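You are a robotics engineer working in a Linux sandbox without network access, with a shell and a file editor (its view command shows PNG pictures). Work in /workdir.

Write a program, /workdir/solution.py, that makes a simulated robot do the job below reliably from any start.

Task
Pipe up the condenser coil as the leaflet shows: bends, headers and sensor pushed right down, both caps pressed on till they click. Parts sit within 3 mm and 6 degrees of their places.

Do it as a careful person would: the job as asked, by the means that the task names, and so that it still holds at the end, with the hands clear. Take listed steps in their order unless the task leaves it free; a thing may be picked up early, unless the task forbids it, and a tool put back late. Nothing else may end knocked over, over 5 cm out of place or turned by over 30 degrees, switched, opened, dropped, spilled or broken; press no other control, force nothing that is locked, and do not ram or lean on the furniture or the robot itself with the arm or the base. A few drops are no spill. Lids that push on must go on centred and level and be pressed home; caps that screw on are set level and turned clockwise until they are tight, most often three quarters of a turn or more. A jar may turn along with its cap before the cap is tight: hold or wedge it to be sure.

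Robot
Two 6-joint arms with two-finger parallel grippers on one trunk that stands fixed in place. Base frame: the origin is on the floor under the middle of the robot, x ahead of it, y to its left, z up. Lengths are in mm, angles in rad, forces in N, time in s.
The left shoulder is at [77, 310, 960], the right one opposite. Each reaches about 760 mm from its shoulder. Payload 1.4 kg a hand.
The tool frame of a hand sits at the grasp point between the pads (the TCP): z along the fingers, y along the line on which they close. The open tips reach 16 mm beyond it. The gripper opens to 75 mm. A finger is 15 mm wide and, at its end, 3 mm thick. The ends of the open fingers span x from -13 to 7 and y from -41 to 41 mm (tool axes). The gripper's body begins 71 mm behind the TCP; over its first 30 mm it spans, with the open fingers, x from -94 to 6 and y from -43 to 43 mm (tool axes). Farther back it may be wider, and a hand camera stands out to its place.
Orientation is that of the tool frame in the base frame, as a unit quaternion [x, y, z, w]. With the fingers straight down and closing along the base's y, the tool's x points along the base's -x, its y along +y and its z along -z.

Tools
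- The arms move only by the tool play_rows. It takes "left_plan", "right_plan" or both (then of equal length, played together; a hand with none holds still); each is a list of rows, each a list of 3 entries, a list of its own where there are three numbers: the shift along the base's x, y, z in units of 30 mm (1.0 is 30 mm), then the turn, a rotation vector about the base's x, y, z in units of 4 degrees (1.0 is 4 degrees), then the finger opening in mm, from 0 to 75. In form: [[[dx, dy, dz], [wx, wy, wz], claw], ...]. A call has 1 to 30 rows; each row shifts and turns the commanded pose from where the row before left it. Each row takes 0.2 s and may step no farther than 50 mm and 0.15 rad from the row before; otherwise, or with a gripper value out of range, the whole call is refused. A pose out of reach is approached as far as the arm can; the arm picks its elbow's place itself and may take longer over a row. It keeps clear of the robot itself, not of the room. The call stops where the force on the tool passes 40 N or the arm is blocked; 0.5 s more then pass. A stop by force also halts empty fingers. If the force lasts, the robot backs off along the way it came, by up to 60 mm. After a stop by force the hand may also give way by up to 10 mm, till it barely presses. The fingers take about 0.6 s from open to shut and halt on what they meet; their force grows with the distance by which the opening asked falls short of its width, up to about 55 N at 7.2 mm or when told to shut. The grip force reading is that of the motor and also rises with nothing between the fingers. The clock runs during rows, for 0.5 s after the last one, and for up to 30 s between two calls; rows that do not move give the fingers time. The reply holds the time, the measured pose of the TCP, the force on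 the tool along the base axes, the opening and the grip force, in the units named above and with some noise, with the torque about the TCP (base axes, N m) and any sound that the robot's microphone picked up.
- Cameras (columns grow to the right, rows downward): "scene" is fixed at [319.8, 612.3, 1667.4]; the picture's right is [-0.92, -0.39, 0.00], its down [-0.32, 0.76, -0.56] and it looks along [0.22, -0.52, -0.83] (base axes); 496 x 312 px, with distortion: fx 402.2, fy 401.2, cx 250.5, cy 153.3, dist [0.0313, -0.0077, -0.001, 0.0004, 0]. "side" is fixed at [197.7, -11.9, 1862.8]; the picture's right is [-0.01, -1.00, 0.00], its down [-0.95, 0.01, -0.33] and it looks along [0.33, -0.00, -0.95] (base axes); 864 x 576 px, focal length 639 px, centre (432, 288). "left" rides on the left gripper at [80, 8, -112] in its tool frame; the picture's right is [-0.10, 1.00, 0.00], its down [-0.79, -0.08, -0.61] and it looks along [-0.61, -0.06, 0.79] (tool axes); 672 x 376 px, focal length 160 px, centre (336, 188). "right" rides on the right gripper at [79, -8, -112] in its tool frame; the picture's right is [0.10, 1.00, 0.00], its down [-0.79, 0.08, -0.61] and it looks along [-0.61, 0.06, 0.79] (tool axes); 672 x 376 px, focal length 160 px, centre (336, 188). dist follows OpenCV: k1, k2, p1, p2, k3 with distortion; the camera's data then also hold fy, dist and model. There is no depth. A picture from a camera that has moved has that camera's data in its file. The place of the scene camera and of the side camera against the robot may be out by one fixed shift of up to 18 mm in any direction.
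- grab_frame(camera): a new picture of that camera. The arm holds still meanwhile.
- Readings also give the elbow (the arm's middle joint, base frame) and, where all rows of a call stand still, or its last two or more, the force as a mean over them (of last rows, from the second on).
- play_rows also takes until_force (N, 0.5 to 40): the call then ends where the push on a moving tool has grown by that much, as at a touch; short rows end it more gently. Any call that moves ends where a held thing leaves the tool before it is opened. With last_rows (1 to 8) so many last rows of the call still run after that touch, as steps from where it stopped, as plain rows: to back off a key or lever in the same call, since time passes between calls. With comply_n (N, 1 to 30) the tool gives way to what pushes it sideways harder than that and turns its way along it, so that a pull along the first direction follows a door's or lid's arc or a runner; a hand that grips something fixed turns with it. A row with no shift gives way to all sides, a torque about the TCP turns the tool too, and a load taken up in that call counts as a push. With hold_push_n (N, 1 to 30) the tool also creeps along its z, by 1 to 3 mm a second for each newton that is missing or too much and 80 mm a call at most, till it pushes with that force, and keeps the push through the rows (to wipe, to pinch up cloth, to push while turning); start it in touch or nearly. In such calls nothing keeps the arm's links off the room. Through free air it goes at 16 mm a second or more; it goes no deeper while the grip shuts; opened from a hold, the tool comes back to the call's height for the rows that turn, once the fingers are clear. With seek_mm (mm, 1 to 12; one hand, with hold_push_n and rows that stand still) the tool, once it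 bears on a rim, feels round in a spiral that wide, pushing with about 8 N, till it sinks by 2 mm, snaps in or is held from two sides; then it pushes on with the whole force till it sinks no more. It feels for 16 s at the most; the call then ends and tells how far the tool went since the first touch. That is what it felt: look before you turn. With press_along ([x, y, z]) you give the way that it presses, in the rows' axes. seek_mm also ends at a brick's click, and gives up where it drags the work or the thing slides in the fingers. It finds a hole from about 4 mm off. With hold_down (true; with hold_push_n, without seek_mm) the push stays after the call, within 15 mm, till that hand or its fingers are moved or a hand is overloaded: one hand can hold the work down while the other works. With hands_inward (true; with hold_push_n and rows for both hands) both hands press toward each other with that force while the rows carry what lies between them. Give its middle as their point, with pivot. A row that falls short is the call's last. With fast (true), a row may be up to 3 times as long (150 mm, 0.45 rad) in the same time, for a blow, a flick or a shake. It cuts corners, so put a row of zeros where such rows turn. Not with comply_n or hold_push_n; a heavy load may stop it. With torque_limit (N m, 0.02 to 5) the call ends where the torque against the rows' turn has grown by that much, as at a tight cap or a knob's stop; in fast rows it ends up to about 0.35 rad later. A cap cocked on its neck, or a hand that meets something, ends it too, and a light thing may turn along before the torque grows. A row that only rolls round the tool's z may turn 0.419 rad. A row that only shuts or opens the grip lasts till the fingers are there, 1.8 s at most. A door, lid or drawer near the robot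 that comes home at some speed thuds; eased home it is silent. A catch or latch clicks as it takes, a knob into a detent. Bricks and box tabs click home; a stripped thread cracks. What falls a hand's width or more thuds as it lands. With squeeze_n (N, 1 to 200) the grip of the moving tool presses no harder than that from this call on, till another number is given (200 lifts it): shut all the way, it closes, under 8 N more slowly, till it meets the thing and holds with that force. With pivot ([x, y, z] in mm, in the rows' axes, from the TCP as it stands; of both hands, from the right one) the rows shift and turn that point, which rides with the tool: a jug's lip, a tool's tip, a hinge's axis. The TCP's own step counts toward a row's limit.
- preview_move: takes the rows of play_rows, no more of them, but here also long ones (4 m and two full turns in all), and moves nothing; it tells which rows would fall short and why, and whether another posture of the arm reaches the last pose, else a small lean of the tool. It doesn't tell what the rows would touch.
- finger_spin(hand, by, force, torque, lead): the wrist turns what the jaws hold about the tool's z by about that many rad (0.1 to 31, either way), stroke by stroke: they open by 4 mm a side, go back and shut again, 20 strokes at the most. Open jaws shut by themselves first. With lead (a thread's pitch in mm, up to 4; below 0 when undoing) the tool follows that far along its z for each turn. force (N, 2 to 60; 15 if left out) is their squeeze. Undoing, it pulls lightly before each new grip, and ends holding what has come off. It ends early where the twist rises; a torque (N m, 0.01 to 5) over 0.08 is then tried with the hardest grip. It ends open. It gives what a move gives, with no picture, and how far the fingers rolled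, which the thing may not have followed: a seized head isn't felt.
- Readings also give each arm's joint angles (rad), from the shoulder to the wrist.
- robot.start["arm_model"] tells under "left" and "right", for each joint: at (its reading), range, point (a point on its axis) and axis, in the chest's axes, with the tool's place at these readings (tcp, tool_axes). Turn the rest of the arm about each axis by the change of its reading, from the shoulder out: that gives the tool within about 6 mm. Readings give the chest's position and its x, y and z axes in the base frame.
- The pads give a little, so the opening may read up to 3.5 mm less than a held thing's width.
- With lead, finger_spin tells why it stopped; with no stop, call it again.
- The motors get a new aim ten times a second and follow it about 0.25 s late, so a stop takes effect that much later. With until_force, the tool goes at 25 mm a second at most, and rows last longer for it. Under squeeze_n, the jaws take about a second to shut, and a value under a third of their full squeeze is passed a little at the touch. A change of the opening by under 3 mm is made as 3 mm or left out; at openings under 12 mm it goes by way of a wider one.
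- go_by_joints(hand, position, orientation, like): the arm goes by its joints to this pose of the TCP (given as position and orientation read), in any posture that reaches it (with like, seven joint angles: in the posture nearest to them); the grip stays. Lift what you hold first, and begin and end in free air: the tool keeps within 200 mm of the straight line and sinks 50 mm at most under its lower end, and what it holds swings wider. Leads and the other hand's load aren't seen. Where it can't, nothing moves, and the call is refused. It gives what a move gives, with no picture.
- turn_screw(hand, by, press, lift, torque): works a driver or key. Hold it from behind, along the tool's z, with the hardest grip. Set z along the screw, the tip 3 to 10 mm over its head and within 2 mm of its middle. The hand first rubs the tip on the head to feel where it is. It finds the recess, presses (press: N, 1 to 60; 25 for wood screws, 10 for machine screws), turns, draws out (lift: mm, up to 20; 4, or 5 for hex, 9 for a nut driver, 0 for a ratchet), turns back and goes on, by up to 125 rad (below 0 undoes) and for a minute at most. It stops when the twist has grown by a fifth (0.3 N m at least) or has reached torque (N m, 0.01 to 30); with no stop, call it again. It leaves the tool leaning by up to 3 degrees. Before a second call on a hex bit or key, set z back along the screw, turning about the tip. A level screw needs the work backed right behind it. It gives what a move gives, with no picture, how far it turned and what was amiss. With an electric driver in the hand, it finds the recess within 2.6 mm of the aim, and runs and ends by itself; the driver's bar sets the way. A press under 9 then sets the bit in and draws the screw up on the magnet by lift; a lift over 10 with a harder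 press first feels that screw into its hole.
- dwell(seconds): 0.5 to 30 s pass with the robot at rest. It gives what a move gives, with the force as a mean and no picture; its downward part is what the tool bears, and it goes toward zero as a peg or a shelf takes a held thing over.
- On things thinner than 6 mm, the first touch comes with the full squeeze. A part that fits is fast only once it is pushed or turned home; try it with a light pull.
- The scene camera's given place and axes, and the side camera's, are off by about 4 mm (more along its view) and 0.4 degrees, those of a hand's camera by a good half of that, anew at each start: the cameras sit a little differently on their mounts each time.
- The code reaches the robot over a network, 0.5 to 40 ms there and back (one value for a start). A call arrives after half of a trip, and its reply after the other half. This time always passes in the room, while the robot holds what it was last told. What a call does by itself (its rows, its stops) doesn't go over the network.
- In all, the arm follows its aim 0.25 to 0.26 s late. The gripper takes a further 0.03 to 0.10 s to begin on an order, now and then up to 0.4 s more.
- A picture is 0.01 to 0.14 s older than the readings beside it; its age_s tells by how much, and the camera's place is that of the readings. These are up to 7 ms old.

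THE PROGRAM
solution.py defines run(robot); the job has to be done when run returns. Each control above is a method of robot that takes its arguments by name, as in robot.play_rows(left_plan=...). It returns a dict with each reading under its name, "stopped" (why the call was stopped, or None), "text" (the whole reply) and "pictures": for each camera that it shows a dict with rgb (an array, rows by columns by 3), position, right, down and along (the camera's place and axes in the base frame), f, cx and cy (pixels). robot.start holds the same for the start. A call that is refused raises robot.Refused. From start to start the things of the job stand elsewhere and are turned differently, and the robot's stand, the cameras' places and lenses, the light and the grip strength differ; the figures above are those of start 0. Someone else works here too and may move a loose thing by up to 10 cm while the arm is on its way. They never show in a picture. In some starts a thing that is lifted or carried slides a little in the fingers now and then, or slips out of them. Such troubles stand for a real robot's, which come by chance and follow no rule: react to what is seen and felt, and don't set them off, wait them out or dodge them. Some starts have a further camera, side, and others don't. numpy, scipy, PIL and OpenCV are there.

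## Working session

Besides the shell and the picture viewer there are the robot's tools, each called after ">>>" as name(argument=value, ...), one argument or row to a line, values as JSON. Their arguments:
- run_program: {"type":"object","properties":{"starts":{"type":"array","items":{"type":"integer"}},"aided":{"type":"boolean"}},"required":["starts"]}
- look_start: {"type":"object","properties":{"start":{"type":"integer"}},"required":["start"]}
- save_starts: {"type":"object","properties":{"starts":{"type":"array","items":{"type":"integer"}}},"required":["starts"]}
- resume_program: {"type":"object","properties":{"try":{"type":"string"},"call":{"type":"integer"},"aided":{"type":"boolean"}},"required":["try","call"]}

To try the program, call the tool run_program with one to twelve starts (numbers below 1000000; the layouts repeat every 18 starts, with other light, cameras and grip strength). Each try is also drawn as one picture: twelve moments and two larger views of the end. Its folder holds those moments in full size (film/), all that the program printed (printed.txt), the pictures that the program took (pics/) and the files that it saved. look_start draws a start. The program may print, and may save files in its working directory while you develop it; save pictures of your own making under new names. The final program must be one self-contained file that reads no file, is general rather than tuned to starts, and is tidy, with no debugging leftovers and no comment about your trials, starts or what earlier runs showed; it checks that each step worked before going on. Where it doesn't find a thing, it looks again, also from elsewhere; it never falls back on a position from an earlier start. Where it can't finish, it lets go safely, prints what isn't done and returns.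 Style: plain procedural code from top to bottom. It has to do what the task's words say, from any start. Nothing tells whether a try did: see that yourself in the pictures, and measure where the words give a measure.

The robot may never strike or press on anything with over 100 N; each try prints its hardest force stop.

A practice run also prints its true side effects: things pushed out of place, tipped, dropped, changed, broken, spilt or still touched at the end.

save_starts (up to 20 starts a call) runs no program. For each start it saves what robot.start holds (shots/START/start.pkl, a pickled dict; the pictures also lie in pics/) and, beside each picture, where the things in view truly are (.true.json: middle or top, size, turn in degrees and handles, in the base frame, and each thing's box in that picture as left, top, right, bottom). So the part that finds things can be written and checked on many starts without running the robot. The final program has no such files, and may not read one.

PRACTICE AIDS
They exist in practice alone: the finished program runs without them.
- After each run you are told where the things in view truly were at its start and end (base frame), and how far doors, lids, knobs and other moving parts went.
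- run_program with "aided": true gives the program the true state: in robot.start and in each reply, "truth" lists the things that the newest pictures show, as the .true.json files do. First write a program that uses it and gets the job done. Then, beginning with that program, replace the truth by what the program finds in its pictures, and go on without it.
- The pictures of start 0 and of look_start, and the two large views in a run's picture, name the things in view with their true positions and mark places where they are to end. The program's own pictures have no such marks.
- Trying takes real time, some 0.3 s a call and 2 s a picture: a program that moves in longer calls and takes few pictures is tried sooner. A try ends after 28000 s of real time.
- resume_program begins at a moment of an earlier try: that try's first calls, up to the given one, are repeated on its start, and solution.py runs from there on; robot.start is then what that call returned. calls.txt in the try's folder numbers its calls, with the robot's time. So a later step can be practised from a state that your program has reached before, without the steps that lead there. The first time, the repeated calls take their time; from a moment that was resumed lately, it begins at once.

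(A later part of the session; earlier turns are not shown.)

```bash
cd /workdir; cat p/d_arm.py p/e_move.py
```

```text
# ---------------------------------------------------------------- the arms

SIDE = {'left': 1, 'right': -1}
UPPER, FORE, WRIST, HAND, OFFSET = 264.0, 252.2, 73.85, 166.45, 43.85
LOW = np.radians([-147, -87, 16.6, -87, 3, -116.5])
HIGH = np.radians([172, 117, 174, 87, 177, 116.5])
BERTH = np.array([0, 0, -90, 0, 18, 0])  # degrees to keep from these limits: the elbow may be straight, the wrist not
STIFFNESS = np.array([80, 80, 80, 10, 10, 10]) * 1000.0  # N mm per rad
FRICTION = np.radians([0.35, 0.75, 0.8, 0.5, 0.4, 0.5])  # how far a joint trails its command
PLAY = np.radians([0.15, 0.04, 0.01, 0.01, 0.02, 0.03])  # how far a link trails its motor
FLEX = np.radians([0, 0.14, -0.14, 0.54, 1.53, 0]) / 1000  # how far a link sags, per N mm of a 1 kg hand
# The unknowns of an arm: joint offsets, the pose of its base and the pose of its camera on the hand.
USUAL = np.r_[np.radians([0, 0, 0.7, 0, 0, 0]), 0, 0, 0, np.radians([0, -1.05, 0]), np.zeros(6)]
DOUBT = np.r_[np.radians([0.5, 0.4, 0.5, 1.5, 1.5, 2]), 14, 14, 3, np.radians([0.3, 0.3, 0.4]),
              2, 1.7, 1.5, np.radians([0.2, 0.2, 0.2])]
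SCATTER = spread(0.4, 0.4, 0.35, 0.1, 0.1, 0.08)  # what the model leaves unexplained, at the tool


def shoulder(hand):
    return np.array([60, 300 * SIDE[hand], 960.0])


def bearing_of(hand, T):
    return np.degrees(np.arctan2(*(T[:3, 3] - shoulder(hand))[1::-1]))


def forward(hand, q):
    s, pitch = SIDE[hand], q[1] + q[2] + q[3]
    slopes, links = np.array([q[1], q[1] + q[2] - 0.24, pitch]), np.array([UPPER, FORE, WRIST])
    A = turn('z', -s * q[0])
    R = A @ turn('y', pitch) @ turn('x', -s * (q[4] - np.pi / 2)) @ turn('z', -s * q[5])
    return frame(R, shoulder(hand) + A @ [20 + links @ np.sin(slopes), 0, links @ np.cos(slopes)] + R @ [OFFSET, 0, HAND])


def inverse(hand, T):
    """Joint angles for one pose or many, and the reach that the arm has to spare."""
    s, R = SIDE[hand], T[..., :3, :3]
    w = T[..., :3, 3] - R @ [OFFSET, 0, HAND] - shoulder(hand)
    bearing = np.arctan2(w[..., 1], w[..., 0])
    c, n = np.cos(bearing)[..., None], np.sin(bearing)[..., None]
    ahead, aside = c * R[..., 0, :] + n * R[..., 1, :], c * R[..., 1, :] - n * R[..., 0, :]
    pitch = np.arctan2(ahead[..., 2], R[..., 2, 2]) % (2 * np.pi)
    r, h = np.hypot(w[..., 0], w[..., 1]) - 20 - WRIST * np.sin(pitch), w[..., 2] - WRIST * np.cos(pitch)
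    elbow = np.arccos(np.clip((r * r + h * h - UPPER ** 2 - FORE ** 2) / (2 * UPPER * FORE), -1, 1))
    lift = np.arctan2(r, h) - np.arctan2(FORE * np.sin(elbow), UPPER + FORE * np.cos(elbow))
    q = np.stack([-s * bearing, lift, elbow + 0.24, pitch - lift - elbow - 0.24,
                  np.pi / 2 + s * np.arcsin(np.clip(aside[..., 2], -1, 1)), -s * np.arctan2(aside[..., 0], aside[..., 1])], -1)
    return q, UPPER + FORE - np.hypot(r, h)


def jacobian(hand, q):
    """The tool's twist, in its own axes, for each joint."""
    back = inv(forward(hand, q))
    return np.array([untwist(back @ forward(hand, q + step)) for step in 1e-5 * np.eye(6)]).T / 1e-5


def torques(hand, q, force, point=(0, 0, 0)):
    """The joint torques of a force (base axes) at a point of the tool."""
    force = forward(hand, q)[:3, :3].T @ force
    return jacobian(hand, q).T @ np.r_[force, np.cross(point, force)]


def pointing(x, y, z, bearing, tilt, roll=0):
    """A tool pose whose fingers lean from straight down towards a bearing; at roll 0 the camera is underneath."""
    return frame(turn('z', np.radians(bearing)) @ turn('y', np.radians(180 - tilt)) @ turn('z', np.radians(roll)), (x, y, z))


def read_pose(hand):
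    q = np.delete(np.array(S.reading[hand + '_joint angles']), 2)
    return frame(forward(hand, q)[:3, :3], S.reading[hand + '_position'])


def set_up_arm(hand):
    T = read_pose(hand)
    q = inverse(hand, T)[0]
    S.arms[hand] = SimpleNamespace(
        q=q, command=T, opening=75.0, held=None, model=USUAL.copy(), cov=np.diag(DOUBT ** 2), drift=np.eye(4),
        mount=inv(T) @ view(S.reading['pictures'][hand]).T, slack=np.zeros(6), settled=0, tremor=1.0)


def base_error(hand):
    pivot = frame(p=shoulder(hand))
    return pivot @ twist(S.arms[hand].model[6:12]) @ inv(pivot)


def joint_error(hand, q):
    arm = S.arms[hand]
    return arm.model[:6] + FLEX * torques(hand, q, [0, 0, -9.81], (-44, 0, -120)) - PLAY * arm.slack


def tool_pose(hand, q=None):
    """Where the tool truly is at these joint readings."""
    q = S.arms[hand].q if q is None else q
    return base_error(hand) @ forward(hand, q + joint_error(hand, q)) @ S.arms[hand].drift


def camera_mount(hand):
    return S.arms[hand].mount @ twist(S.arms[hand].model[12:])


def joints_for(hand, T):
    """The joint readings at which the tool truly is at T."""
    q = inverse(hand, inv(base_error(hand)) @ T @ inv(S.arms[hand].drift))[0]
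    return np.clip(q - joint_error(hand, q - joint_error(hand, q)), LOW, HIGH)


def margin(hand, T):
    """How far poses are from the end of the arm's reach (mm) and from the limits of its joints (degrees)."""
    q, reach = inverse(hand, inv(base_error(hand)) @ T)
    q = q - S.arms[hand].model[:6]
    return np.minimum(reach, (np.degrees(np.minimum(q - LOW, HIGH - q)) - BERTH).min(-1))


def take_reading(reading):
    S.reading = reading
    S.heard += [line for line in reading['text'].split('\n') if line.startswith('heard')]
    for hand, arm in S.arms.items():
        arm.q = inverse(hand, read_pose(hand))[0]
        arm.slack = np.clip((commanded(hand) - arm.q) / np.radians(0.1), -1, 1)


def commanded(hand):
    return inverse(hand, S.arms[hand].command)[0]


def play(hand, joints, opening=None, **options):
    """Command these joint angles, one row each. Returns why the call was stopped, if it was."""
    arm = S.arms[hand]
    arm.opening = arm.opening if opening is None else float(opening)
    for first in range(0, len(joints), 30):
        rows, aim = [], arm.command
        for q in joints[first:first + 30]:
            T = forward(hand, np.clip(q, LOW, HIGH))
            T[:3, 3] = aim[:3, 3] + (T[:3, 3] - aim[:3, 3]).round(1)  # as the robot rounds it
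            spin = Rotation.from_matrix(T[:3, :3] @ aim[:3, :3].T).as_rotvec(degrees=True)
            rows.append([((T[:3, 3] - aim[:3, 3]) / 30).tolist(), (spin / 4).tolist(), arm.opening])
            aim = T
        try:
            reading = S.robot.play_rows(**{hand + '_plan': rows}, **options)
        except S.robot.Refused as refusal:
            raise Trouble(f'a move was refused ({refusal})')
        arm.command = aim
        take_reading(reading)
        if reading['stopped'] or 'out of reach' in reading['text']:  # the robot goes on from where it has got to
            arm.command, arm.settled = read_pose(hand), 0
            note('STOP', reading['stopped'] or reading['text'][reading['text'].index('out of reach'):][:150])
        if reading['stopped']:
            return reading['stopped']
    return None


def steps(hand, q0, q1, length=30, angle=0.11):
    """Joint angles from q0 to q1, so close that no row moves or turns the tool by more than is given."""
    count = 1
    while True:
        way = np.linspace(q0, q1, count + 1)
        poses = [forward(hand, q) for q in way]
        moves = np.array([untwist(inv(a) @ b) for a, b in zip(poses, poses[1:])])
        excess = max(np.linalg.norm(moves[:, :3], axis=1).max() / length, np.linalg.norm(moves[:, 3:], axis=1).max() / angle)
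        if excess <= 1:
            return list(way[1:])
        count = max(count + 1, int(count * excess))


def glance(hand):
    """A picture from a hand's camera, placed by the arm's model."""
    arm = S.arms[hand]
    v = view(S.robot.grab_frame(camera=hand)['pictures'][hand])
    arm.q, arm.drift = inverse(hand, v.T @ inv(arm.mount))[0], np.eye(4)
    place_view(hand, v)
    return v


def look(hand):
    """A glance. If it shows the coil, its place and the arm's model are corrected by that."""
    arm, v = S.arms[hand], glance(hand)
    mount = camera_mount(hand)
    A = np.hstack([jacobian(hand, arm.q), adjoint(inv(tool_pose(hand)) @ frame(p=shoulder(hand))), adjoint(mount)])
    to_coil = -adjoint(inv(S.coil) @ tool_pose(hand))
    A = to_coil @ A
    cov = A @ arm.cov @ A.T + to_coil @ SCATTER @ to_coil.T
    others = standing() + held_shape(hand, v.T)
    if np.trace(cov[:3, :3]) > 6 ** 2:
        start = spot_coil(v, S.coil[:3, 3], (48, 48, 24), [yaw_of(S.coil)])
        found = fit([v], COIL, start, cov, (6, 5, 4, 3, 2, 2, 1.5, 1.5), others, S.coil)
    else:
        found = fit([v], COIL, S.coil, cov, (3, 2, 1.5, 1.5), others)
    v.anchored = found.score > 0.55 and found.count > 100
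    if v.anchored:
        gain = arm.cov @ A.T @ np.linalg.inv(cov)
        arm.model = arm.model + gain @ untwist(inv(S.coil) @ found.T)
        arm.cov = arm.cov - gain @ (cov - found.cov) @ gain.T
        arm.drift = inv(tool_pose(hand)) @ S.coil @ inv(found.T) @ v.T @ inv(camera_mount(hand))
        place_view(hand, v)
    return v


def place_view(hand, v):
    T = tool_pose(hand)
    v.T, v.blind = T @ camera_mount(hand), moved(gripper_shape(S.reading[hand + '_width']), T)


def standing(skip=()):
    """The pieces of all parts that are not in a hand, in the world's axes."""
    parts = [part for part in S.parts if part.T is not None and not any(part is other for other in skip)]
    return [piece for part in parts for piece in moved(part.shape, part.T)]


def scenery(skip=()):
    return standing(skip) + moved(COIL + COIL_BODY, S.coil) + S.fixtures


def held_shape(hand, camera):
    part = S.arms[hand].held
    return moved(part.shape, camera @ part.grip) if part else []


# ---------------------------------------------------------------- moving without touching

CORNER, CELL, CELLS = np.array([100, -750]), 2.0, (450, 750)
GAPS = (0, 2, 4, 6, 8, 12)
NEVER = -1000.0
LENS = np.array([80.0, 0, -112])
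TREMOR = np.radians([0.3, 0.95, -0.85, 0.3, -0.35, 0.35])  # about each joint's friction, phased so that the tool moves little


def gripper_points(opening):
    """Points on the fingers, the body and the camera, in the tool's axes."""
    points = []
    for z in np.r_[16:-20:-4, -20:-61:-8]:
        front, back, t, u = (np.interp(-z, -FINGER[:, 0], column) for column in FINGER[:, 1:].T)
        for a in np.linspace(0, 1, int((front - back) / 8) + 2):
            points += [[front + (back - front) * a, s * (opening / 2 + y), z] for y in (0, t + (u - t) * a) for s in (1, -1)]
    points += [[x, y, z] for x in np.linspace(-94, 6, 9) for y in np.linspace(-43, 43, 8) for z in (-68, -85)
               if z == -68 or x in (-94, 6) or abs(y) == 43]
    points += [p for z in (-105, -130, -160, -190, -220) for p in ring((-44, 0, z), 30, n=12)]
    points += [[x, 0, z] for x in range(-10, 80, 10) for z in (-130, -120)]
    camera = np.array([[0, 1, 0], [-0.79, 0, -0.61], [-0.61, 0, 0.79]])
    points += [LENS + np.array([a, b, c]) @ camera for a in np.linspace(-24, 24, 7) for b in (-16, -8, 0, 8, 16)
               for c in (-32, -24, -16, -8, 0) if b == -16 or c == 0]
    return np.array(points)


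def relief(skip=(), taking=()):
    """Height maps of the table with all that is on it, grown by each of the GAPS.

    The sensor falls over at a touch, so it is grown three times as much unless it is to be taken.
    """
    frail = [part for part in S.parts if part.kind == 'sensor' and part.T is not None and not part.seated
             and not any(part is other for other in [*skip, *taking])]
    firm = height_map(scenery(skip) + moved(LEAFLET, S.coil), TABLE)
    wary = height_map([piece for part in frail for piece in moved(part.shape, part.T)], 0)
    return [np.maximum(grown(firm, gap), grown(wary, 3 * gap)) for gap in GAPS]


def height_map(pieces, floor):
    """The rack and the holders are drawn a little low, as the fingertips may brush them."""
    heights = np.full(CELLS, floor, np.float32)
    for top, X in sorted(((X[:, 2].max() - 2 * (colour == SLATE), X) for colour, X in pieces), key=lambda piece: piece[0]):
        uv = ((X[:, :2] - CORNER)[:, ::-1] / CELL * 16).astype(np.int32)
        cv2.fillConvexPoly(heights, cv2.convexHull(uv), float(top), 8, 4)
    return heights


def grown(heights, gap):
    return cv2.dilate(heights, cv2.getStructuringElement(cv2.MORPH_ELLIPSE, (gap + 1, gap + 1))) + gap


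def least_gap(maps, W):
    """For each row of points, the widest of the GAPS that they keep, or -5 if they touch."""
    i, j = np.moveaxis(np.clip(np.round((W[..., :2] - CORNER) / CELL).astype(int), 0, np.array(CELLS) - 1), -1, 0)
    gaps = np.full(len(W), -5.0)
    for gap, heights in zip(GAPS, maps):
        gaps[(W[..., 2] > heights[i, j]).all(1)] = gap
    return gaps


def clearance(maps, poses, points):
    """The same for points that ride with each of these poses."""
    return np.concatenate([least_gap(maps, points @ some[:, :3, :3].transpose(0, 2, 1) + some[:, None, :3, 3])
                           for some in np.array_split(poses, len(poses) // 300 + 1)])


def in_sight(maps, poses, spot):
    """For each tool pose, how free the camera's view is of a spot given in the tool's axes (0 to 1)."""
    lines = [np.linspace(np.add(spot, (0, y, 0)), LENS + (0, y, 0), 26)[5:] for y in (-9, 0, 9)]
    return np.mean([np.interp(clearance(maps, poses, line), [-5, 0, 4], [0, 0.7, 1]) for line in lines], 0)


def reach_merit(hand, poses, lifts=(0, 20)):
    """How well tool poses suit an arm; far below 0 if not at all."""
    reach = np.min([margin(hand, up(z) @ poses) for z in lifts], 0)
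    wrist = poses[:, :3, 3] + poses[:, :3, :3] @ [-OFFSET, 0, -HAND]
    return np.where((reach > -1) & (wrist[:, 1] * SIDE[hand] > -80), np.interp(reach, [-1, 2, 8, 20], [-200, 0, 20, 30]), NEVER)


def fitness(hand, poses, maps, points):
    """The same, together with the room that these points of the hand have."""
    merit = reach_merit(hand, poses)
    ok = merit > NEVER
    merit[ok] += np.interp(clearance(maps, poses[ok], points), [-5, 0, 2, 4, 8], [NEVER, -25, 0, 15, 22])
    return merit


def hand_points(hand):
    arm = S.arms[hand]
    load = [X[::4] for _, X in held_shape(hand, camera_mount(hand))]
    return np.vstack([gripper_points(max(arm.opening, S.reading[hand + '_width']))] + load)


def rest_pose(hand):
    return pointing(330, 370 * SIDE[hand], 1010, 0, 10)


def raised(hand, T, height):
    """T lifted by that height, and drawn towards the shoulder as far as is needed to stay in reach."""
    inward = (shoulder(hand) - T[:3, 3]) * [1, 1, 0]
    options = np.array([frame(p=inward / np.linalg.norm(inward) * d + [0, 0, height]) @ T for d in range(0, 200, 10)])
    return options[np.argmax(inverse(hand, inv(base_error(hand)) @ options)[1] > 3)]


def travel(hand, T, opening=None):
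    """Take the tool to T through free air, by the lowest way that keeps clear of everything."""
    arm, maps = S.arms[hand], relief()
    points, here = hand_points(hand), tool_pose(hand)
    best = None
    for first, last in sorted(((a, b) for a in (0, 30, 70, 120, 200) for b in (0, 30, 70, 120, 200)), key=sum):
        stops = [raised(hand, pose, height) for pose, height in ((here, first), (T, last)) if height] + [T]
        way = [commanded(hand)]
        for stop in stops:
            way += steps(hand, way[-1], joints_for(hand, stop))
        error = base_error(hand), joint_error(hand, way[-1])
        fine = np.array([error[0] @ forward(hand, q + error[1]) for a, b in zip(way, way[1:]) for q in np.linspace(a, b, 5)[1:]])
        gaps = np.minimum(clearance(maps, fine, points), clearance(maps, up(-8) @ fine, points) + 6)
        from_ends = np.minimum(*(np.linalg.norm(fine[:, :3, 3] - end[:3, 3], axis=1) for end in (here, T)))
        lack = np.maximum(np.minimum(from_ends / 3 - 5, 12) - gaps, 0).sum()
        if best is None or lack < best[0]:
            best = lack, way[1:]
        if lack == 0:
            break
    arm.drift, arm.settled, arm.tremor = np.eye(4), 0, 1.0
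    if best[0] > 0: note('lack', best[0])
    if play(hand, eased(best[1]), opening):
        raise Trouble('a move was stopped')


def use(hand):
    """Park the hand that was last at work, unless it is this one."""
    if S.busy not in (hand, None):
        travel(S.busy, rest_pose(S.busy))
    S.busy = hand


def eased(way):
    """The same way with a gentle end, and a pause in which the arm comes to rest."""
    slowing = [0.4 * way[-2] + 0.6 * way[-1], 0.1 * way[-2] + 0.9 * way[-1]] if len(way) > 1 else []
    return way[:-1] + slowing + way[-1:] * 4


def trembling(way, first, last):
    sizes = np.linspace(first, last, len(way))
    return [q + (-1) ** k * size * TREMOR for k, (q, size) in enumerate(zip(way, sizes))]


def glide(hand, T, step=3, force=0, point=(0, 0, 0)):
    """A short straight move. A tremor that fades at its end keeps the joints from sticking short of T.

    With a force, each joint is commanded as far ahead as it will yield when that point of the tool presses down.
    """
    arm = S.arms[hand]
    arm.slack = np.zeros(6)
    goal = joints_for(hand, T)
    goal = goal + torques(hand, goal, [0, 0, -force], point) / STIFFNESS
    way = steps(hand, commanded(hand), goal, step, 0.04)
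    way = way + [goal] * (len(way) % 2)
    least, some, most = arm.tremor * np.array([0.6, 1.4, 1.8])
    stopped = play(hand, trembling(way, some, most) + trembling([goal] * 14, most, least) + [goal])
    arm.slack = np.zeros(6)
    return stopped


def miss(hand, T, point):
    return carry(tool_pose(hand), point) - carry(T, point)


def settle(hand, T, point, within=1.5, tries=4, height=4):
    """Glide to T in free air. Where the arm comes to rest is taken for its command, which cancels its sag."""
    arm = S.arms[hand]
    if margin(hand, T) < -2:
        raise Trouble('a pose is out of reach')
    for _ in range(tries):
        stopped = glide(hand, T)
        if stopped and arm.tremor == 1 and not arm.held:  # fingertips that brush the table make much of the tremor
            arm.tremor = 0.5
            stopped = glide(hand, T)
        if stopped or np.linalg.norm(miss(hand, T, point)) > 35:
            arm.command, arm.settled = read_pose(hand), 0
            raise Trouble('the arm is held up')
        trust, arm.settled = max(0.9 / (1 + arm.settled), 0.3), arm.settled + 1
        arm.command = forward(hand, arm.q * trust + commanded(hand) * (1 - trust))
        error = miss(hand, T, point)
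        note('settle', error)
        if np.hypot(*error[:2]) < within and abs(error[2]) < height:
            break


def set_fingers(hand, opening):
    play(hand, [commanded(hand)] * 2, opening)
    return S.reading[hand + '_width']
```

```bash
cd /workdir; cat p/f_survey.py
```

```text
# ---------------------------------------------------------------- finding the things

STEP = 4.0
NEAR, FAR = np.array([290, -560, TABLE + 4]), np.array([860, 600, 944])  # the corners of the space that is searched
COUNT = {'bend': 10}
TURNS = {'bend': (0, 180), 'inlet header': (0, 180), 'outlet header': (0, 180)}  # the other parts are round
UPRIGHT = {  # how high a part's foot may be, how it may be turned, and how much of its outline has to fit
    'bend': (3, range(0, 180, 10), 0.55),
    'inlet header': (5, range(0, 180, 3), 0.5),
    'outlet header': (5, range(0, 180, 3), 0.5),
    'red cap': (0, [0], 0.65),
    'blue cap': (0, [0], 0.65),
    'sensor': (0, [0], 0.6),
}


def survey_poses(hand, again):
    """Three views of the coil, which show how the arm errs, and three of the table; or other views of the table."""
    (x, y), s = S.coil[:2, 3], SIDE[hand]
    if again:
        return [pointing(350, y / 2 + s * 130, 960, -s * 10, 5), pointing(560, y + s * 250, 960, -s * 20, 30),
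                pointing(640, y + s * 410, 930, -s * 20, 35), pointing(480, s * 450, 960, s * 10, 20)]
    return [pointing(x - 110, y + s * 110, 960, -s * 20, 35), pointing(x - 60, y + s * 90, 950, -s * 15, 45, 80),
            pointing(x - 90, y + s * 60, 950, -s * 20, 45, -70), pointing(490, y / 2 + s * 110, 980, -s * 15, 26),
            pointing(600, y + s * 330, 950, 0, 40), pointing(420, y / 2 + s * 330, 1000, 0, 18)]


def fixed_views():
    """Pictures from the fixed cameras, each placed by how it sees the coil."""
    views = []
    for name in [name for name in ('scene', 'side') if name in S.robot.start['pictures']]:
        v = view(S.robot.grab_frame(camera=name)['pictures'][name])
        A = adjoint(inv(S.coil) @ v.T)
        start = spot_coil(v, S.coil[:3, 3], (18, 18, 0), [yaw_of(S.coil)])
        found = fit([v], COIL, start, A @ spread(6, 6, 8, 0.4, 0.4, 0.4) @ A.T, (2, 1.5, 1.5), standing(), S.coil)
        v.T = S.coil @ inv(found.T) @ v.T
        views.append(v)
    return views


def tour(again=False):
    views = []
    for hand in SIDE:
        use(hand)
        for T in survey_poses(hand, again):
            options = np.array([raised(hand, T, height) for height in (0, 20, 40, 60)])
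            travel(hand, options[clearance(relief(), up(-15) @ options, gripper_points(75)).argmax()], 75)
            views.append(look(hand))
            keep('s', views[-1])
    use(None)
    return views + fixed_views()


def close_views(hand, place, more=()):
    """Pictures of a place from three sides, as near and as unhindered as can be. more are further pieces to keep clear of."""
    views, maps, points = [], relief(), gripper_points(75)
    safe = [np.maximum(heights, grown(height_map(more, 0), gap)) for heights, gap in zip(maps, GAPS)]
    use(hand)
    for side in (-50, 0, 50):
        options = []
        for spot in ((60, 0, 10), (45, 0, 40), (35, 0, 75), (35, 0, 120)):
            poses = np.array([pointing(*place, bearing_of(hand, frame(p=place)) + side + b, tilt) @ frame(p=np.negative(spot))
                              for b in (-16, 0, 16) for tilt in (5, 20, 35, 50)])
            options += zip(fitness(hand, up(-12) @ poses, safe, points) + 50 * in_sight(maps, poses, spot) - spot[2] / 5, poses)
        merit, T = max(options, key=lambda option: option[0])
        if merit > NEVER / 2:
            travel(hand, T, 75)
            views.append(look(hand))
            keep('close', views[-1])
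    return views


def colour_volume(views, colours, low, high, step=STEP):
    """For each small cell of a box, how far the views agree that it has each colour, where no known thing is in the way."""
    x, y = np.meshgrid(np.arange(low[0], high[0], step), np.arange(low[1], high[1], step), indexing='ij')
    heights = np.arange(low[2], high[2], step)
    total = {c: np.zeros((len(heights),) + x.shape, np.float32) for c in colours}
    weight = np.full((len(heights),) + x.shape, 0.3, np.float32)
    for v in views:
        images, free = {c: likeness(v, c) for c in colours}, []
        for coil in (COIL + COIL_BODY, COIL):
            free.append((paint(v, moved(coil, S.coil) + standing(), np.eye(4), [], 1)[0] == 0).astype(np.float32))
            free[-1][[0, -1]] = free[-1][:, [0, -1]] = 0
        free = [cv2.erode(mask, np.ones((5, 5))) for mask in free]
        for k, z in enumerate(heights):
            C = carry(inv(v.T), np.dstack([x, y, np.full(x.shape, z)]))
            uv = pixels(v, C)
            trust = sample(free[int(z > MOUTH + PLATE)], uv) * (C[..., 2] > 20) / (1 + (C[..., 2] / v.f[0] / 2.5) ** 4)
            weight[k] += trust
            for c in colours:
                total[c][k] += trust * sample(images[c], uv)
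    x, y = x - S.coil[0, 3], y - S.coil[1, 3]
    weight[:, (x > 115) & (y > -200) & (y < 250) | (x > 190) & (abs(y) < 300)] = np.inf  # the leaflet has these colours too
    return SimpleNamespace(low=np.array(low), step=step, share={c: np.moveaxis(total[c] / weight, 0, 2) for c in colours})


def skeleton(shape):
    """Weighted, coloured points: along the middle of a shape, and beside it, where that colour should be lacking."""
    marks = []
    for colour, X in shape:
        a, b = X[:len(X) // 2].mean(0), X[len(X) // 2:].mean(0)
        count = int(round(np.linalg.norm(b - a) / 6))
        for t in (np.arange(count) + 0.5) / max(count, 1) if colour not in (GREY, BLACK) else ():
            middle, radius = a + (b - a) * t, np.linalg.norm(X[0] - a)
            marks += [[1, colour, *middle]]
            marks += [[-0.12, colour, *p] for p in ring(middle, radius + 9, (b - a) / np.linalg.norm(b - a), 6)]
    marks = np.array(marks)
    colours = set(marks[:, 1])
    for colour in colours:
        own = marks[:, 1] == colour
        marks[own, 0] /= (marks[own, 0] > 0).sum() * len(colours)
    return marks


def colours_of(kinds):
    return sorted({int(colour) for kind in kinds for colour in skeleton(SHAPES[kind])[:, 1]})


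def upright_matches(volume, kind):
    """The places that suit a part standing on the table or in a holder, as (merit, pose)."""
    (foot, yaws, _), marks, pad = UPRIGHT[kind], skeleton(SHAPES[kind]), 32
    padded = {c: np.pad(np.moveaxis(volume.share[c], 2, 0), ((0, 0), (pad, pad), (pad, pad))) for c in colours_of([kind])}
    nz, nx, ny = np.subtract(padded[marks[0, 1]].shape, (0, 2 * pad, 2 * pad))
    merits = np.zeros((len(yaws), nx, ny), np.float32)
    for merit, yaw in zip(merits, yaws):
        cells = np.round(carry(at(0, 0, TABLE + foot - NEAR[2], yaw), marks[:, 2:]) / STEP).astype(int)
        for (weight, colour), (i, j, k) in zip(marks[:, :2], cells):
            merit += weight * padded[colour][np.clip(k, 0, nz - 1), pad + i:pad + i + nx, pad + j:pad + j + ny]
    best, which = merits.max(0), merits.argmax(0)
    peaks = np.argwhere((best == cv2.dilate(best, np.ones((9, 9)))) & (best > 0.36))
    return [(best[i, j], at(NEAR[0] + i * STEP, NEAR[1] + j * STEP, TABLE + foot, yaws[which[i, j]])) for i, j in peaks]


def tumbled_matches(volume, kind):
    """The same for a part that lies any way round, best first: random poses through likely cells, bred by selection."""
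    marks, colour, count = skeleton(SHAPES[kind]), colours_of([kind])[-1], 1200
    seeds = marks[(marks[:, 0] > 0) & (marks[:, 1] == colour), 2:]
    soft = ndimage.uniform_filter(volume.share[colour], 3)
    peaks = np.argwhere((soft == ndimage.maximum_filter(soft, 7)) & (soft > 0.25))
    found = []
    for peak in sorted(peaks, key=lambda cell: -soft[tuple(cell)])[:10]:
        R = Rotation.from_quat(S.random.normal(size=(count, 4))).as_matrix()
        p = volume.low + peak * volume.step - np.einsum('nij,nj->ni', R, S.random.choice(seeds, count) - middle_of(kind))
        for size in (1, 1, 0.7, 0.5, 0.3, 0.2, 0.1, 0):
            cells = ((marks[:, 2:] - middle_of(kind)) @ R.transpose(0, 2, 1) + p[:, None] - volume.low) / volume.step
            merit = sum(marks[marks[:, 1] == c, 0] @ ndimage.map_coordinates(volume.share[c], cells[:, marks[:, 1] == c].T, order=1)
                        for c in colours_of([kind]))
            keep_on = np.repeat(np.argsort(-merit)[:40], count // 40)
            R = Rotation.from_rotvec(S.random.normal(0, 0.2 * size, (count, 3))).as_matrix() @ R[keep_on]
            p = S.random.normal(0, 3 * size, (count, 3)) + p[keep_on]
        found.append((merit.max(), frame(R[0], p[0] - R[0] @ middle_of(kind))))
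    return sorted(found, key=lambda match: -match[0])


def middle_of(kind):
    return np.mean([X.mean(0) for colour, X in SHAPES[kind] if colour not in (GREY, BLACK)], 0)


def find_fixtures(views):
    """The slate-coloured rack and holders, as rows of small boxes."""
    slate = (colour_volume(views, [SLATE], (*NEAR[:2], BLOCK), (*FAR[:2], BLOCK + 1)).share[SLATE][..., 0] > 0.4).astype(np.uint8)
    slate = cv2.morphologyEx(cv2.morphologyEx(slate, cv2.MORPH_CLOSE, np.ones((3, 3))), cv2.MORPH_OPEN, np.ones((3, 3)))
    count, label = cv2.connectedComponents(slate)
    boxes = []
    for k in range(1, count):
        (x, y), size, yaw = cv2.minAreaRect(np.argwhere(label == k).astype(np.float32) * STEP)
        if size[0] * size[1] > 900:
            xs, ys = (np.linspace(-side / 2, side / 2, int(side / 22) + 2) for side in size)
            tiles = [box(SLATE, (a, b, TABLE), (c, d, BLOCK))[0] for a, c in zip(xs, xs[1:]) for b, d in zip(ys, ys[1:])]
            boxes += moved(tiles, at(NEAR[0] + x, NEAR[1] + y, 0, yaw))
    return boxes


def missing(kind):
    return COUNT.get(kind, 1) - sum(part.kind == kind for part in S.parts)


def new_part(kind, T):
    S.parts.append(SimpleNamespace(kind=kind, shape=SHAPES[kind], T=T, seated=False, done=False))
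    return S.parts[-1]


def forget(part):
    S.parts = [other for other in S.parts if other is not part]


def near_hand(place):
    return 'left' if place[1] > 0 else 'right'


def nearest(views, place, count):
    """Of the views that show a place, those that show it largest."""
    def size(v):
        C = carry(inv(v.T), place)
        inside = C[2] > 0 and (abs(pixels(v, C) - v.c) < v.c - 20).all()
        return inside * v.f[0] / np.linalg.norm(C)

    return sorted(views, key=size, reverse=True)[:count]


def find_upright(views):
    """Find the loose parts that stand upright, the large ones first. Returns those that fit too poorly to be kept."""
    S.parts, doubtful = [part for part in S.parts if part.seated], []
    for kinds in (('inlet header', 'outlet header'), ('bend', 'red cap', 'blue cap', 'sensor')):
        kinds = list(filter(missing, kinds))
        volume = kinds and colour_volume(views, colours_of(kinds), NEAR, (*FAR[:2], 842))
        for kind in kinds:
            for merit, T in sorted(upright_matches(volume, kind), key=lambda match: -match[0]):
                if missing(kind) and all(apart(SHAPES[kind], T, part) > 10 for part in S.parts):
                    new_part(kind, T).merit = merit
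    S.fixtures = find_fixtures(views)
    for part in [part for part in S.parts if not part.seated]:
        f = fit(nearest(views, part.T[:3, 3], 8), part.shape, part.T, resting(part.T, 3, 2, 5), (2, 1.5, 1.5), scenery([part]))
        part.T, part.score = f.T, f.score
        if f.score < UPRIGHT[part.kind][2]:
            note('doubtful', part.kind, part.merit, f.score, f.T[:3, 3])
            forget(part)
            doubtful += [part] if f.score > 0.35 else []
    return doubtful


def levelled(kind, T):
    """The nearest pose in which a part stands or lies flat."""
    above = T[2, :3]
    flat = above * (abs(above) == abs(above).max() if kind in TURNS or abs(above[2]) > 0.7 else [1, 1, 0])
    return T @ frame(p=middle_of(kind)) @ twist(np.r_[0, 0, 0, np.cross(flat / np.linalg.norm(flat), above)]) @ frame(p=-middle_of(kind))


def fit_tumbled(views, kind, place):
    """The best fit of a part that lies any way round near a place, or None."""
    shape, others, reaches, closest = SHAPES[kind], scenery(), (5, 4, 3, 2, 1.5, 1.5), nearest(views, place, 3)
    span = 25 + max(np.linalg.norm(X - middle_of(kind), axis=1).max() for _, X in shape)
    volume = colour_volume(nearest(views, place, 7), colours_of([kind]), np.maximum(place - span, NEAR - 3), place + span, 3)
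    starts = [T for _, T in tumbled_matches(volume, kind)[:4]]
    if not starts:
        return None
    if kind in TURNS:
        starts += [levelled(kind, T) for T in starts]
    else:  # the colours of a short part do not tell which way it points
        turns = [np.eye(3), turn('x', np.pi)] + [turn('z', a) @ turn('x', np.pi / 2) for a in np.radians(range(0, 360, 30))]
        starts = [frame(R, carry(starts[0], middle_of(kind)) - R @ middle_of(kind)) for R in turns]
    best = max((fit(closest, shape, T, spread(4, 4, 4, 10, 10, 10), reaches, others) for T in starts), key=worth)
    T = levelled(kind, best.T)
    flat = fit(closest, shape, T, resting(T, 3, 3, 5), reaches, others)
    note('stray', kind, best.score, best.count, best.T[:3, 3], best.T[2, :3], 'flat', flat.score, flat.count)
    best = flat if 1.15 * worth(flat) > worth(best) else best
    for v in closest: keep('stray', v, Tp=best.T, kind=kind)
    best.T = up(max(TABLE - min(X[:, 2].min() for _, X in moved(shape, best.T)), 0)) @ best.T
    return best


def look_into(views, kind, T):
    """Look closely at where a part may lie, and keep it if it fits well. Returns it in a list if it fits poorly."""
    place = carry(T, middle_of(kind))
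    views += close_views(near_hand(place), place, moved(SHAPES[kind], up(10) @ T))
    f = fit_tumbled(views, kind, place)
    if f and f.score > 0.5 and f.count > 40 and all(apart(SHAPES[kind], f.T, other) > 7 for other in S.parts):
        part = new_part(kind, f.T)
        if f.score < 0.62:
            forget(part)
            return [part]
    return []


def find_stray(views, kind):
    """Look into the places where a missing part may lie, until it is found. Returns the doubtful finds."""
    seen, doubtful = [], []
    for merit, T in tumbled_matches(colour_volume(views, colours_of([kind]), NEAR, FAR), kind):
        place = carry(T, middle_of(kind))
        if missing(kind) and merit > 0.25 and len(seen) < 2 + missing(kind) and all(np.linalg.norm(place - p) > 25 for p in seen):
            note('maybe', kind, merit, place)
            seen.append(place)
            doubtful += look_into(views, kind, T)
    return doubtful


def apart(shape, T, part):
    """The least distance between the middle lines of a shape and of a part."""
    a, b = (carry(pose, marks[marks[:, 0] > 0, 2:]) for pose, marks in ((T, skeleton(shape)), (part.T, skeleton(part.shape))))
    return np.linalg.norm(a[:, None] - b, axis=2).min()


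def resting(T, sideways, height, yaw):
    """The doubt, in its own axes, about the pose of something that rests on a level surface."""
    A = adjoint(frame(T[:3, :3].T))
    return A @ spread(sideways, sideways, height, 0.4, 0.4, yaw) @ A.T


def survey():
    """Find all loose parts afresh; any that are missing are sought from elsewhere and in any pose."""
    views = tour()
    doubtful = find_upright(views)
    if any(map(missing, SHAPES)):
        views += tour(again=True)
        doubtful = find_upright(views)
    note('survey', [(kind, missing(kind)) for kind in SHAPES if missing(kind)], *['%s %.2f %.2f' % (p.kind[:3], p.merit, p.score) for p in S.parts if not p.seated])
    for kind in filter(missing, ('inlet header', 'outlet header', 'bend', 'red cap', 'blue cap', 'sensor')):
        doubtful = find_stray(views, kind) + doubtful
    for part in doubtful:
        if missing(part.kind) and all(apart(part.shape, part.T, other) > 10 for other in S.parts):
            S.parts.append(part)
```

```bash
cd /workdir; cat p/g_grasp.py p/i_rake.py
```

```text
# ---------------------------------------------------------------- choosing a grasp

TIP = np.array([3.0, 0, 16])  # the corner of the fingertips that is lowest when the camera is underneath
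PAD = np.array([-4.0, 0, 7])  # the middle of the pads' ends
EDGE = np.array([-3.0, 0, 12.5])  # the point of the pads that can meet a thin part that lies on the table
CLEAR = 16  # how much wider than a part the fingers open
ASKEW = 15  # the fitness that is lost with each degree that a part leans as it is seated
SEAT, STAND, LAY = range(3)  # what is done with a part that is taken
CHOICES = [(20, SEAT), (20, STAND), (0, SEAT), (0, STAND), (20, LAY), (0, LAY)]  # in order of liking, with the fitness needed
CHOICES += [(least, aim) for least in (-30, -60, -100) for aim in (SEAT, STAND, LAY)]


def grasp(R, spot, point, width, cost=0.0, clear=CLEAR, dip=0.0, flaw=0.0):
    """The tool turned by R in a part's axes, with a point of the tool at a spot of the part. It dips lower to grip."""
    return SimpleNamespace(T=frame(R, np.subtract(spot, R @ point)), width=width, opening=width + clear, cost=cost, dip=dip, flaw=flaw)


def pinches(bearings, tilts, height, width, past=0.0, cost=0.0, clear=CLEAR):
    """Grasps of something upright, with a level closing axis and the fingertips at that height, that far past its middle."""
    return [grasp(pointing(0, 0, 0, b, t)[:3, :3], carry(at(0, 0, height, b), (past, 0, 0)), TIP, width,
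                  cost + 0.2 * abs(t - 35), clear) for b in bearings for t in tilts]


def cap_grasps(width):
    """The flatter the hand lies, the higher it has to grip to keep its camera off the table."""
    around = range(0, 360, 5)
    return (pinches(around, range(10, 53, 2), 5, width, 1.5) + pinches(around, [54], 8, width, 2, 8)
            + pinches(around, [56], 12.2, width, 0.5, 25))


def tube_grasps(spots, leans, width):
    """Grasps of a tube along x, with the fingers leaning along it."""
    return [grasp(turn('z', side) @ turn('y', np.radians(180 - lean)), spot, PAD, width, 0.15 * abs(lean) + 0.1 * abs(spot[0]))
            for spot in spots for lean in leans for side in (0, np.pi)]


def header_grasps(r, stub):
    """A header is hard to place by eye when the camera looks along it from the level of its tube."""
    grasps = pinches(range(0, 360, 6), range(20, 78, 4), 75, 2 * stub, 3)
    grasps += tube_grasps([(x, 0, 60) for x in (-55, -35, 35, 55)], range(-30, 61, 6), 2 * r)
    for g in grasps:
        g.flaw = np.clip(80 - np.linalg.norm((carry(g.T, LENS) - [0, 0, 60])[1:]), 0, 50)
    return grasps


def across(spot, axis, width):
    """A hold on a tube: its spot, the lines along which the fingers may close, and its width."""
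    return np.array(spot), ring((0, 0, 0), 1 / 1.004, axis, 40), width


def spanning(spot, slant, width):
    """A hold round the whole of a bend: on both legs, or slanting from one foot to the far shoulder."""
    return np.array(spot), np.outer((1, -1), turn('y', np.radians(-slant))[:, 0]), width


GRASPS = {
    'bend': (pinches((90, -90), [*range(14, 54, 2), *range(54, 59)], 11.5, 50.8, 1.2) + pinches((90, -90), [56], 12.3, 50.8, 1.2, 4)
             + tube_grasps([(0, 0, 36.65)], range(-30, 64, 3), 12.7)),
    'inlet header': header_grasps(9.5, 7.9),
    'outlet header': header_grasps(7.94, 6.35),
    'red cap': cap_grasps(21.3),
    'blue cap': cap_grasps(18),
    'sensor': pinches(range(0, 360, 5), range(10, 66, 3), 30, 15.7, 2.5, clear=26),
}
HOLDS = {
    'bend': ([spanning((0, 0, 13), 0, 50.8)] + [spanning((-2.3 * s, 0, 16), a * s, 55.5) for s in (1, -1) for a in (25, 30, 35, 40, 45)]
             + [across((19.05 * np.cos(a), 0, 17.6 + 19.05 * np.sin(a)), (-np.sin(a), 0, np.cos(a)), 12.7) for a in np.radians(range(0, 181, 15))]
             + [across((x, 0, z), (0, 0, 1), 12.7) for x in (-19.05, 19.05) for z in (6, 12)]),
    'inlet header': [across((0, 0, 83), (0, 0, 1), 15.8)] + [across((x, 0, 60), (1, 0, 0), 19) for x in (-25, 25)],
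    'outlet header': [across((0, 0, 83), (0, 0, 1), 12.7)] + [across((x, 0, 60), (1, 0, 0), 15.9) for x in (-25, 25)],
    'red cap': [across((0, 0, 10), (0, 0, 1), 21.3)],
    'blue cap': [across((0, 0, 10), (0, 0, 1), 18)],
    'sensor': [across((0, 0, 37), (0, 0, 1), 15.7)],
}
STEADY = ('bend', 'red cap', 'blue cap')  # parts that right themselves when they are stood a little askew
LYING = {'bend': 6.4, 'inlet header': 7, 'outlet header': 6.5, 'red cap': 11, 'blue cap': 9.3, 'sensor': 7.6}  # height of the foot


def fallen_grasps(part):
    """Grasps of a part that lies anyhow, with a nearly level closing axis and the fingers at any lean.

    Where there is little room, the fingers barely open, and find the last of the way down by themselves.
    """
    grasps, above = [], part.T[2, :3]
    manners = (PAD, CLEAR, 3, 0), (EDGE, CLEAR, 3, 8), (EDGE, 6, 3, 14), (EDGE, 5, 7, 30), (EDGE, 5, 11, 50), (EDGE, 5, 14, 70)
    for spot, lines, width in HOLDS[part.kind]:
        for y in lines[abs(lines @ above) < 0.35]:
            z = (y * (y @ above) - above) / np.sqrt(1 - (y @ above) ** 2)
            cost = 80 * abs(y @ above) + 0.3 * np.linalg.norm(np.cross(y, spot - middle_of(part.kind)))
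            for lean in range(-40, 53, 4):
                R = np.array([np.cross(y, z), y, z]).T @ turn('y', np.radians(-lean))
                grasps += [grasp(R, spot + dip * above, point, width, cost + 0.1 * abs(lean), clear, dip, flaw)
                           for point, clear, dip, flaw in manners]
    return grasps


def stances(kind, G):
    """The ways to leave a part on the table that is gripped from G (in its axes), with a merit for each."""
    roll = 0 if kind in TURNS else np.degrees(np.arctan2(G[1, 1], G[0, 1]))
    ways = [(100 - abs(a), up(TABLE) @ twist(np.r_[0, 0, 0, G[:3, 1] * np.radians(a)])) for a in ((0, 7, -7) if kind in STEADY else (0,))]
    ways += [(0, up(TABLE + LYING[kind]) @ frame(turn('x', s * np.pi / 2)) @ at(0, 0, 0, -roll)) for s in (1, -1)]
    return [(merit, T) for merit, T in ways if abs((T @ G)[2, 1]) < 0.27 and (T @ G)[2, 2] < -0.4]


def bare_table():
    return [np.full(CELLS, TABLE + gap, np.float32) for gap in GAPS]


def leaving_merit(kind, grasps):
    """For each grasp, the merit of the best way in which it can leave the part on the table: above 0 if that is upright."""
    merit, points = np.full(len(grasps), NEVER), gripper_points(40)
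    for k, g in enumerate(grasps):
        for bonus, T in stances(kind, g.T):
            if carry(T @ g.T, points)[:, 2].min() > TABLE + (3 if bonus else -1):
                merit[k] = max(merit[k], bonus)
    return merit


def ways_round(kind, T):
    return [T @ at(0, 0, 0, angle) for angle in TURNS.get(kind, range(0, 360, 15))]


def seatings(kind, seat):
    """The poses in which a part can enter its seat. Where the arm's reach ends, a short part may lean a little."""
    return [leaning(T, angle) for angle in ((0, 2, 4, 6) if kind in STEADY else (0,)) for T in ways_round(kind, seat)]


def ratings(hand, kind, grasps, places, maps, wanted=True, taking=True):
    """The fitness of each wanted grasp for a part at each of these places. Taking it also needs a good view of it."""
    poses, flaws = np.array([g.T for g in grasps]), np.array([g.flaw for g in grasps])
    openings = np.array([g.opening if taking else g.width + CLEAR for g in grasps])
    merit = np.full((len(places), len(poses)), NEVER)
    for opening in set(openings):
        points = gripper_points(opening)
        for row, T in zip(merit, places):
            some = wanted & (openings == opening) & (abs(poses[:, :3, 1] @ T[2, :3]) < (0.4 if taking else 0.27))
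            row[some] = fitness(hand, T @ poses[some], maps, points)
            if taking:
                row[some] -= flaws[some] + 40 * (1 - in_sight(maps, T @ poses[some], PAD))
            else:
                row[some] -= ASKEW * lean_of(T)
    return merit


def plan(parts, grasps, targets, least, whim, wish=None):
    """The best part, hand and grasp, of those with at least that fitness at the part and at one of the targets, if any.

    whim varies the choice, and wish gives each hand a further merit for each grasp.
    """
    kind, options = parts[0].kind, []
    before, after = relief(taking=parts), relief(parts if len(parts) == 1 else ())
    for hand in SIDE:
        taking = ratings(hand, kind, grasps, [part.T for part in parts], before, wish[hand] > NEVER / 2 if wish else True)
        putting = ratings(hand, kind, grasps, targets, after, taking.max(0) >= least, False).max(0) if targets else least
        merit = np.where((taking >= least) & (putting >= least), taking + putting, NEVER)
        merit += S.random.normal(0, whim, merit.shape) - [g.cost for g in grasps] + (wish[hand] if wish else 0)
        for row, part in zip(merit, parts):
            row += 10 * (part.T[2, 3] < TABLE + 3) + SIDE[hand] * part.T[1, 3] / 20  # leave what both hands can reach
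            options.append(SimpleNamespace(merit=row.max(), part=part, hand=hand, grasp=grasps[row.argmax()], targets=targets))
    best = max(options, key=lambda option: option.merit)
    return best if best.merit > NEVER / 2 else None


def free_spots(kind, stance=up(TABLE)):
    """Poses in which such a part can rest on the table in that stance, with room around it."""
    spots = np.array([at(x, y, 0, yaw) for x in range(370, 660, 30) for y in range(-480, 481, 30) for yaw in range(0, 360, 30)])
    around = np.vstack([ring((*X.mean(0)[:2], TABLE + 12.5), r, n=8) for _, X in moved(SHAPES[kind], stance) for r in (8, 20)])
    return spots[clearance(relief(), spots, around) == GAPS[-1]] @ stance


def handy_spots(kind, seat, least):
    """Free places on the table from which a part is taken well with the grasp that best suits its seat.

    There are two lists: the best places, and the best of those that the other hand can reach too.
    """
    maps, grasps, suits = relief(), GRASPS[kind], {}
    for hand, side in SIDE.items():
        taking = ratings(hand, kind, grasps, [at(430, 250 * side, TABLE, yaw) for yaw in range(0, 360, 30)], bare_table()).max(0)
        seating = ratings(hand, kind, grasps, seatings(kind, seat), maps, taking >= least, False).max(0)
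        worse = np.minimum(taking, seating)
        suits[hand] = np.where(worse >= least, worse - [g.cost / 2 for g in grasps], NEVER)
    hand = max(SIDE, key=lambda name: suits[name].max())
    if suits[hand].max() == NEVER:
        return []
    g, spots = grasps[suits[hand].argmax()], free_spots(kind)
    merit = fitness(hand, spots @ g.T, maps, gripper_points(g.opening)) - 40 * (1 - in_sight(maps, spots @ g.T, PAD))
    order = np.argsort(np.linalg.norm(spots[:, :2, 3] - [430, 250 * SIDE[hand]], axis=1) / 100 - merit)
    spots = spots[order[merit[order] >= least]]
    return [[T for spot in some[:30 if kind in TURNS else 6] for T in ways_round(kind, spot)]
            for some in (spots, spots[abs(spots[:, 1, 3]) < 70]) if len(some)]


def choose(parts, job, wish=None):
    """A plan that leads straight to the seat if there is a good one, or else to a spot where the grip is changed."""
    upright = [part for part in parts if lean_of(part.T) < 9 or part is job.part and job.entered]
    fallen = [(part, fallen_grasps(part)) for part in parts if not wish and not any(part is other for other in upright)]
    leaving, whim, seats = {}, min(2 * job.tries, 8), seatings(job.kind, job.seat)
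    for least, aim in sorted(CHOICES, key=lambda choice: job.set_down * choice[1]):
        option = None
        if upright and aim != LAY:
            for targets in [seats] if aim == SEAT else handy_spots(job.kind, job.seat, least):
                option = option or plan(upright, GRASPS[job.kind], targets, least, whim, wish)
        for k, (part, grasps) in enumerate(fallen):
            if not option and aim == SEAT and job.kind not in STEADY:
                option = plan([part], grasps, seats, least, whim)
            elif not option and aim != SEAT:
                leaving[k] = leaving[k] if k in leaving else leaving_merit(job.kind, grasps)
                merit = np.where((leaving[k] > 0) | (aim == LAY), leaving[k], NEVER)
                option = plan([part], grasps, [], least, whim, dict.fromkeys(SIDE, merit))
        if option:
            option.direct = aim == SEAT
            return option
    return None


# ---------------------------------------------------------------- fetching a cap that is out of reach

STROKE, BEHIND = 24, 25  # how far one stroke draws the cap, and how far behind the cap's middle the leg comes down


def within_reach(cap, T, maps, enough):
    """Whether a cap at T can be taken with some reach and room to spare."""
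    hand = near_hand(cap.T[:3, 3])
    poses = at(*T[:3, 3], bearing_of(hand, T)) @ np.array([g.T for g in pinches(range(-45, 46, 15), range(26, 58, 4), 5, 0)])
    return fitness(hand, poses, maps, gripper_points(22 + CLEAR)).max() >= enough


def rake_poses(spot, bearing):
    """Header poses that dip one leg to the table at a spot, with the rest of the header nearer to the robot."""
    return np.array([at(*spot[:2], TABLE + 5.5, bearing + yaw) @ frame(turn('y', np.radians(dip))) @ at(-2 * PITCH, 0, 0, flip)
                     for yaw in range(-50, 51, 10) for dip in (8, 14) for flip in (0, 180)])


def rake_wish(header, cap):
    """For each hand, how well each grasp of the header suits raking the cap with it."""
    hand, grasps = near_hand(cap.T[:3, 3]), np.array([g.T for g in GRASPS[header.kind]])
    bearing = bearing_of(hand, cap.T)
    spot = carry(at(*cap.T[:3, 3], bearing), (BEHIND, 0, 0))
    merit = np.max([reach_merit(hand, T @ grasps, (0, 30)) for T in rake_poses(spot, bearing)], 0)
    in_view = abs(carry_all(grasps, LENS)[:, 1]) > 50
    by_stub = carry_all(grasps, PAD)[:, 2] > 70
    return {side: np.where(by_stub & (side == hand), merit + 25 * in_view, NEVER) for side in SIDE}


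def carry_all(poses, point):
    return poses[:, :3, :3] @ point + poses[:, :3, 3]


def plan_stroke(hand, cap):
    """The header's first pose, relative to the cap's place, and the pull that takes the cap towards a handy spot."""
    maps, with_cap, points, options = relief([cap]), relief(), hand_points(hand), []
    bearing, rim = bearing_of(hand, cap.T), np.vstack([ring((0, 0, 10), r, n=12) for r in (5, 11)])
    for angle in range(-75, 76, 15):
        way = turn('z', np.radians(bearing + angle))[:, 0]
        for length in range(10, 130, 6):
            goal = frame(p=cap.T[:3, 3] - way * length)
            room = clearance(maps, goal[None], rim)[0]
            if room < 2:
                break
            if within_reach(cap, goal, maps, 42):
                pull = -way * (min(length, STROKE) + BEHIND - 16)
                starts = rake_poses(cap.T[:3, 3] + way * BEHIND, bearing)
                merit = np.min([fitness(hand, frame(p=pull * t) @ holding(hand, starts), maps, points) for t in (0, 0.5, 1)], 0)
                merit -= 0.1 * abs(np.arange(len(starts)) // 4 - 5) * 10
                start = frame(p=-cap.T[:3, 3] * [1, 1, 0]) @ starts[merit.argmax()]
                options.append((merit.max() - 0.3 * length + room, start, pull))
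                break
    best = max(options, key=lambda option: option[0], default=(NEVER,))
    return best[1:] if best[0] > NEVER / 2 else None


def far_cap(header):
    """The cap that belongs on this header, if it stands out of reach."""
    for cap in S.parts:
        if cap.kind == CAPS.get(header.kind) and not cap.seated and not within_reach(cap, cap.T, relief([header, cap]), 35):
            return cap
    return None


def follow(hand, cap):
    """Find the cap again near where it is expected. Tells whether it was seen; it must be if it is in plain view."""
    v = glance(hand)
    f = search(v, cap.shape, cap.T, resting(cap.T, 8, 1.5, 1), (16, 16, 0), others=scenery([cap]) + held_shape(hand, v.T))
    keep('rake', v, Tp=f.T, kind=cap.kind); note('follow', f.score, f.count, f.T[:3, 3], (f.T - cap.T)[:3, 3])
    if f.points > 60 and f.score < 0.3:
        raise Trouble('the cap is not where it was')
    if f.score > 0.5 and f.count > 15:
        cap.T = f.T
    return cap.T is f.T


def rake(hand, cap):
    """Draw a far cap nearer, stroke by stroke, with a leg of the held header."""
    for _ in range(8):
        stroke = None if within_reach(cap, cap.T, relief([cap]), 37) else plan_stroke(hand, cap)
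        if stroke is None:
            return
        start, pull = stroke
        note('stroke', cap.T[:2, 3], pull, yaw_of(start))
        travel(hand, raised(hand, holding(hand, at(*cap.T[:2, 3], 0) @ start), 50))
        see_held(hand)
        for height, within in ((30, 3), (22, 1.5)):
            follow(hand, cap)
            settle(hand, holding(hand, at(*cap.T[:2, 3], height) @ start), foot(hand), within)
        T, way = holding(hand, at(*cap.T[:2, 3], 0) @ start), pull / np.linalg.norm(pull)
        glide(hand, T)
        note('down', miss(hand, T, foot(hand)))
        glide(hand, frame(p=pull) @ T, 2)
        note('pulled', miss(hand, frame(p=pull) @ T, foot(hand)))
        glide(hand, frame(p=pull - 8 * way + [0, 0, 30]) @ T)
        cap.T = frame(p=pull - (BEHIND - 16) * way) @ cap.T
        if not follow(hand, cap):
            travel(hand, raised(hand, tool_pose(hand), 90))
            follow(hand, cap)
```

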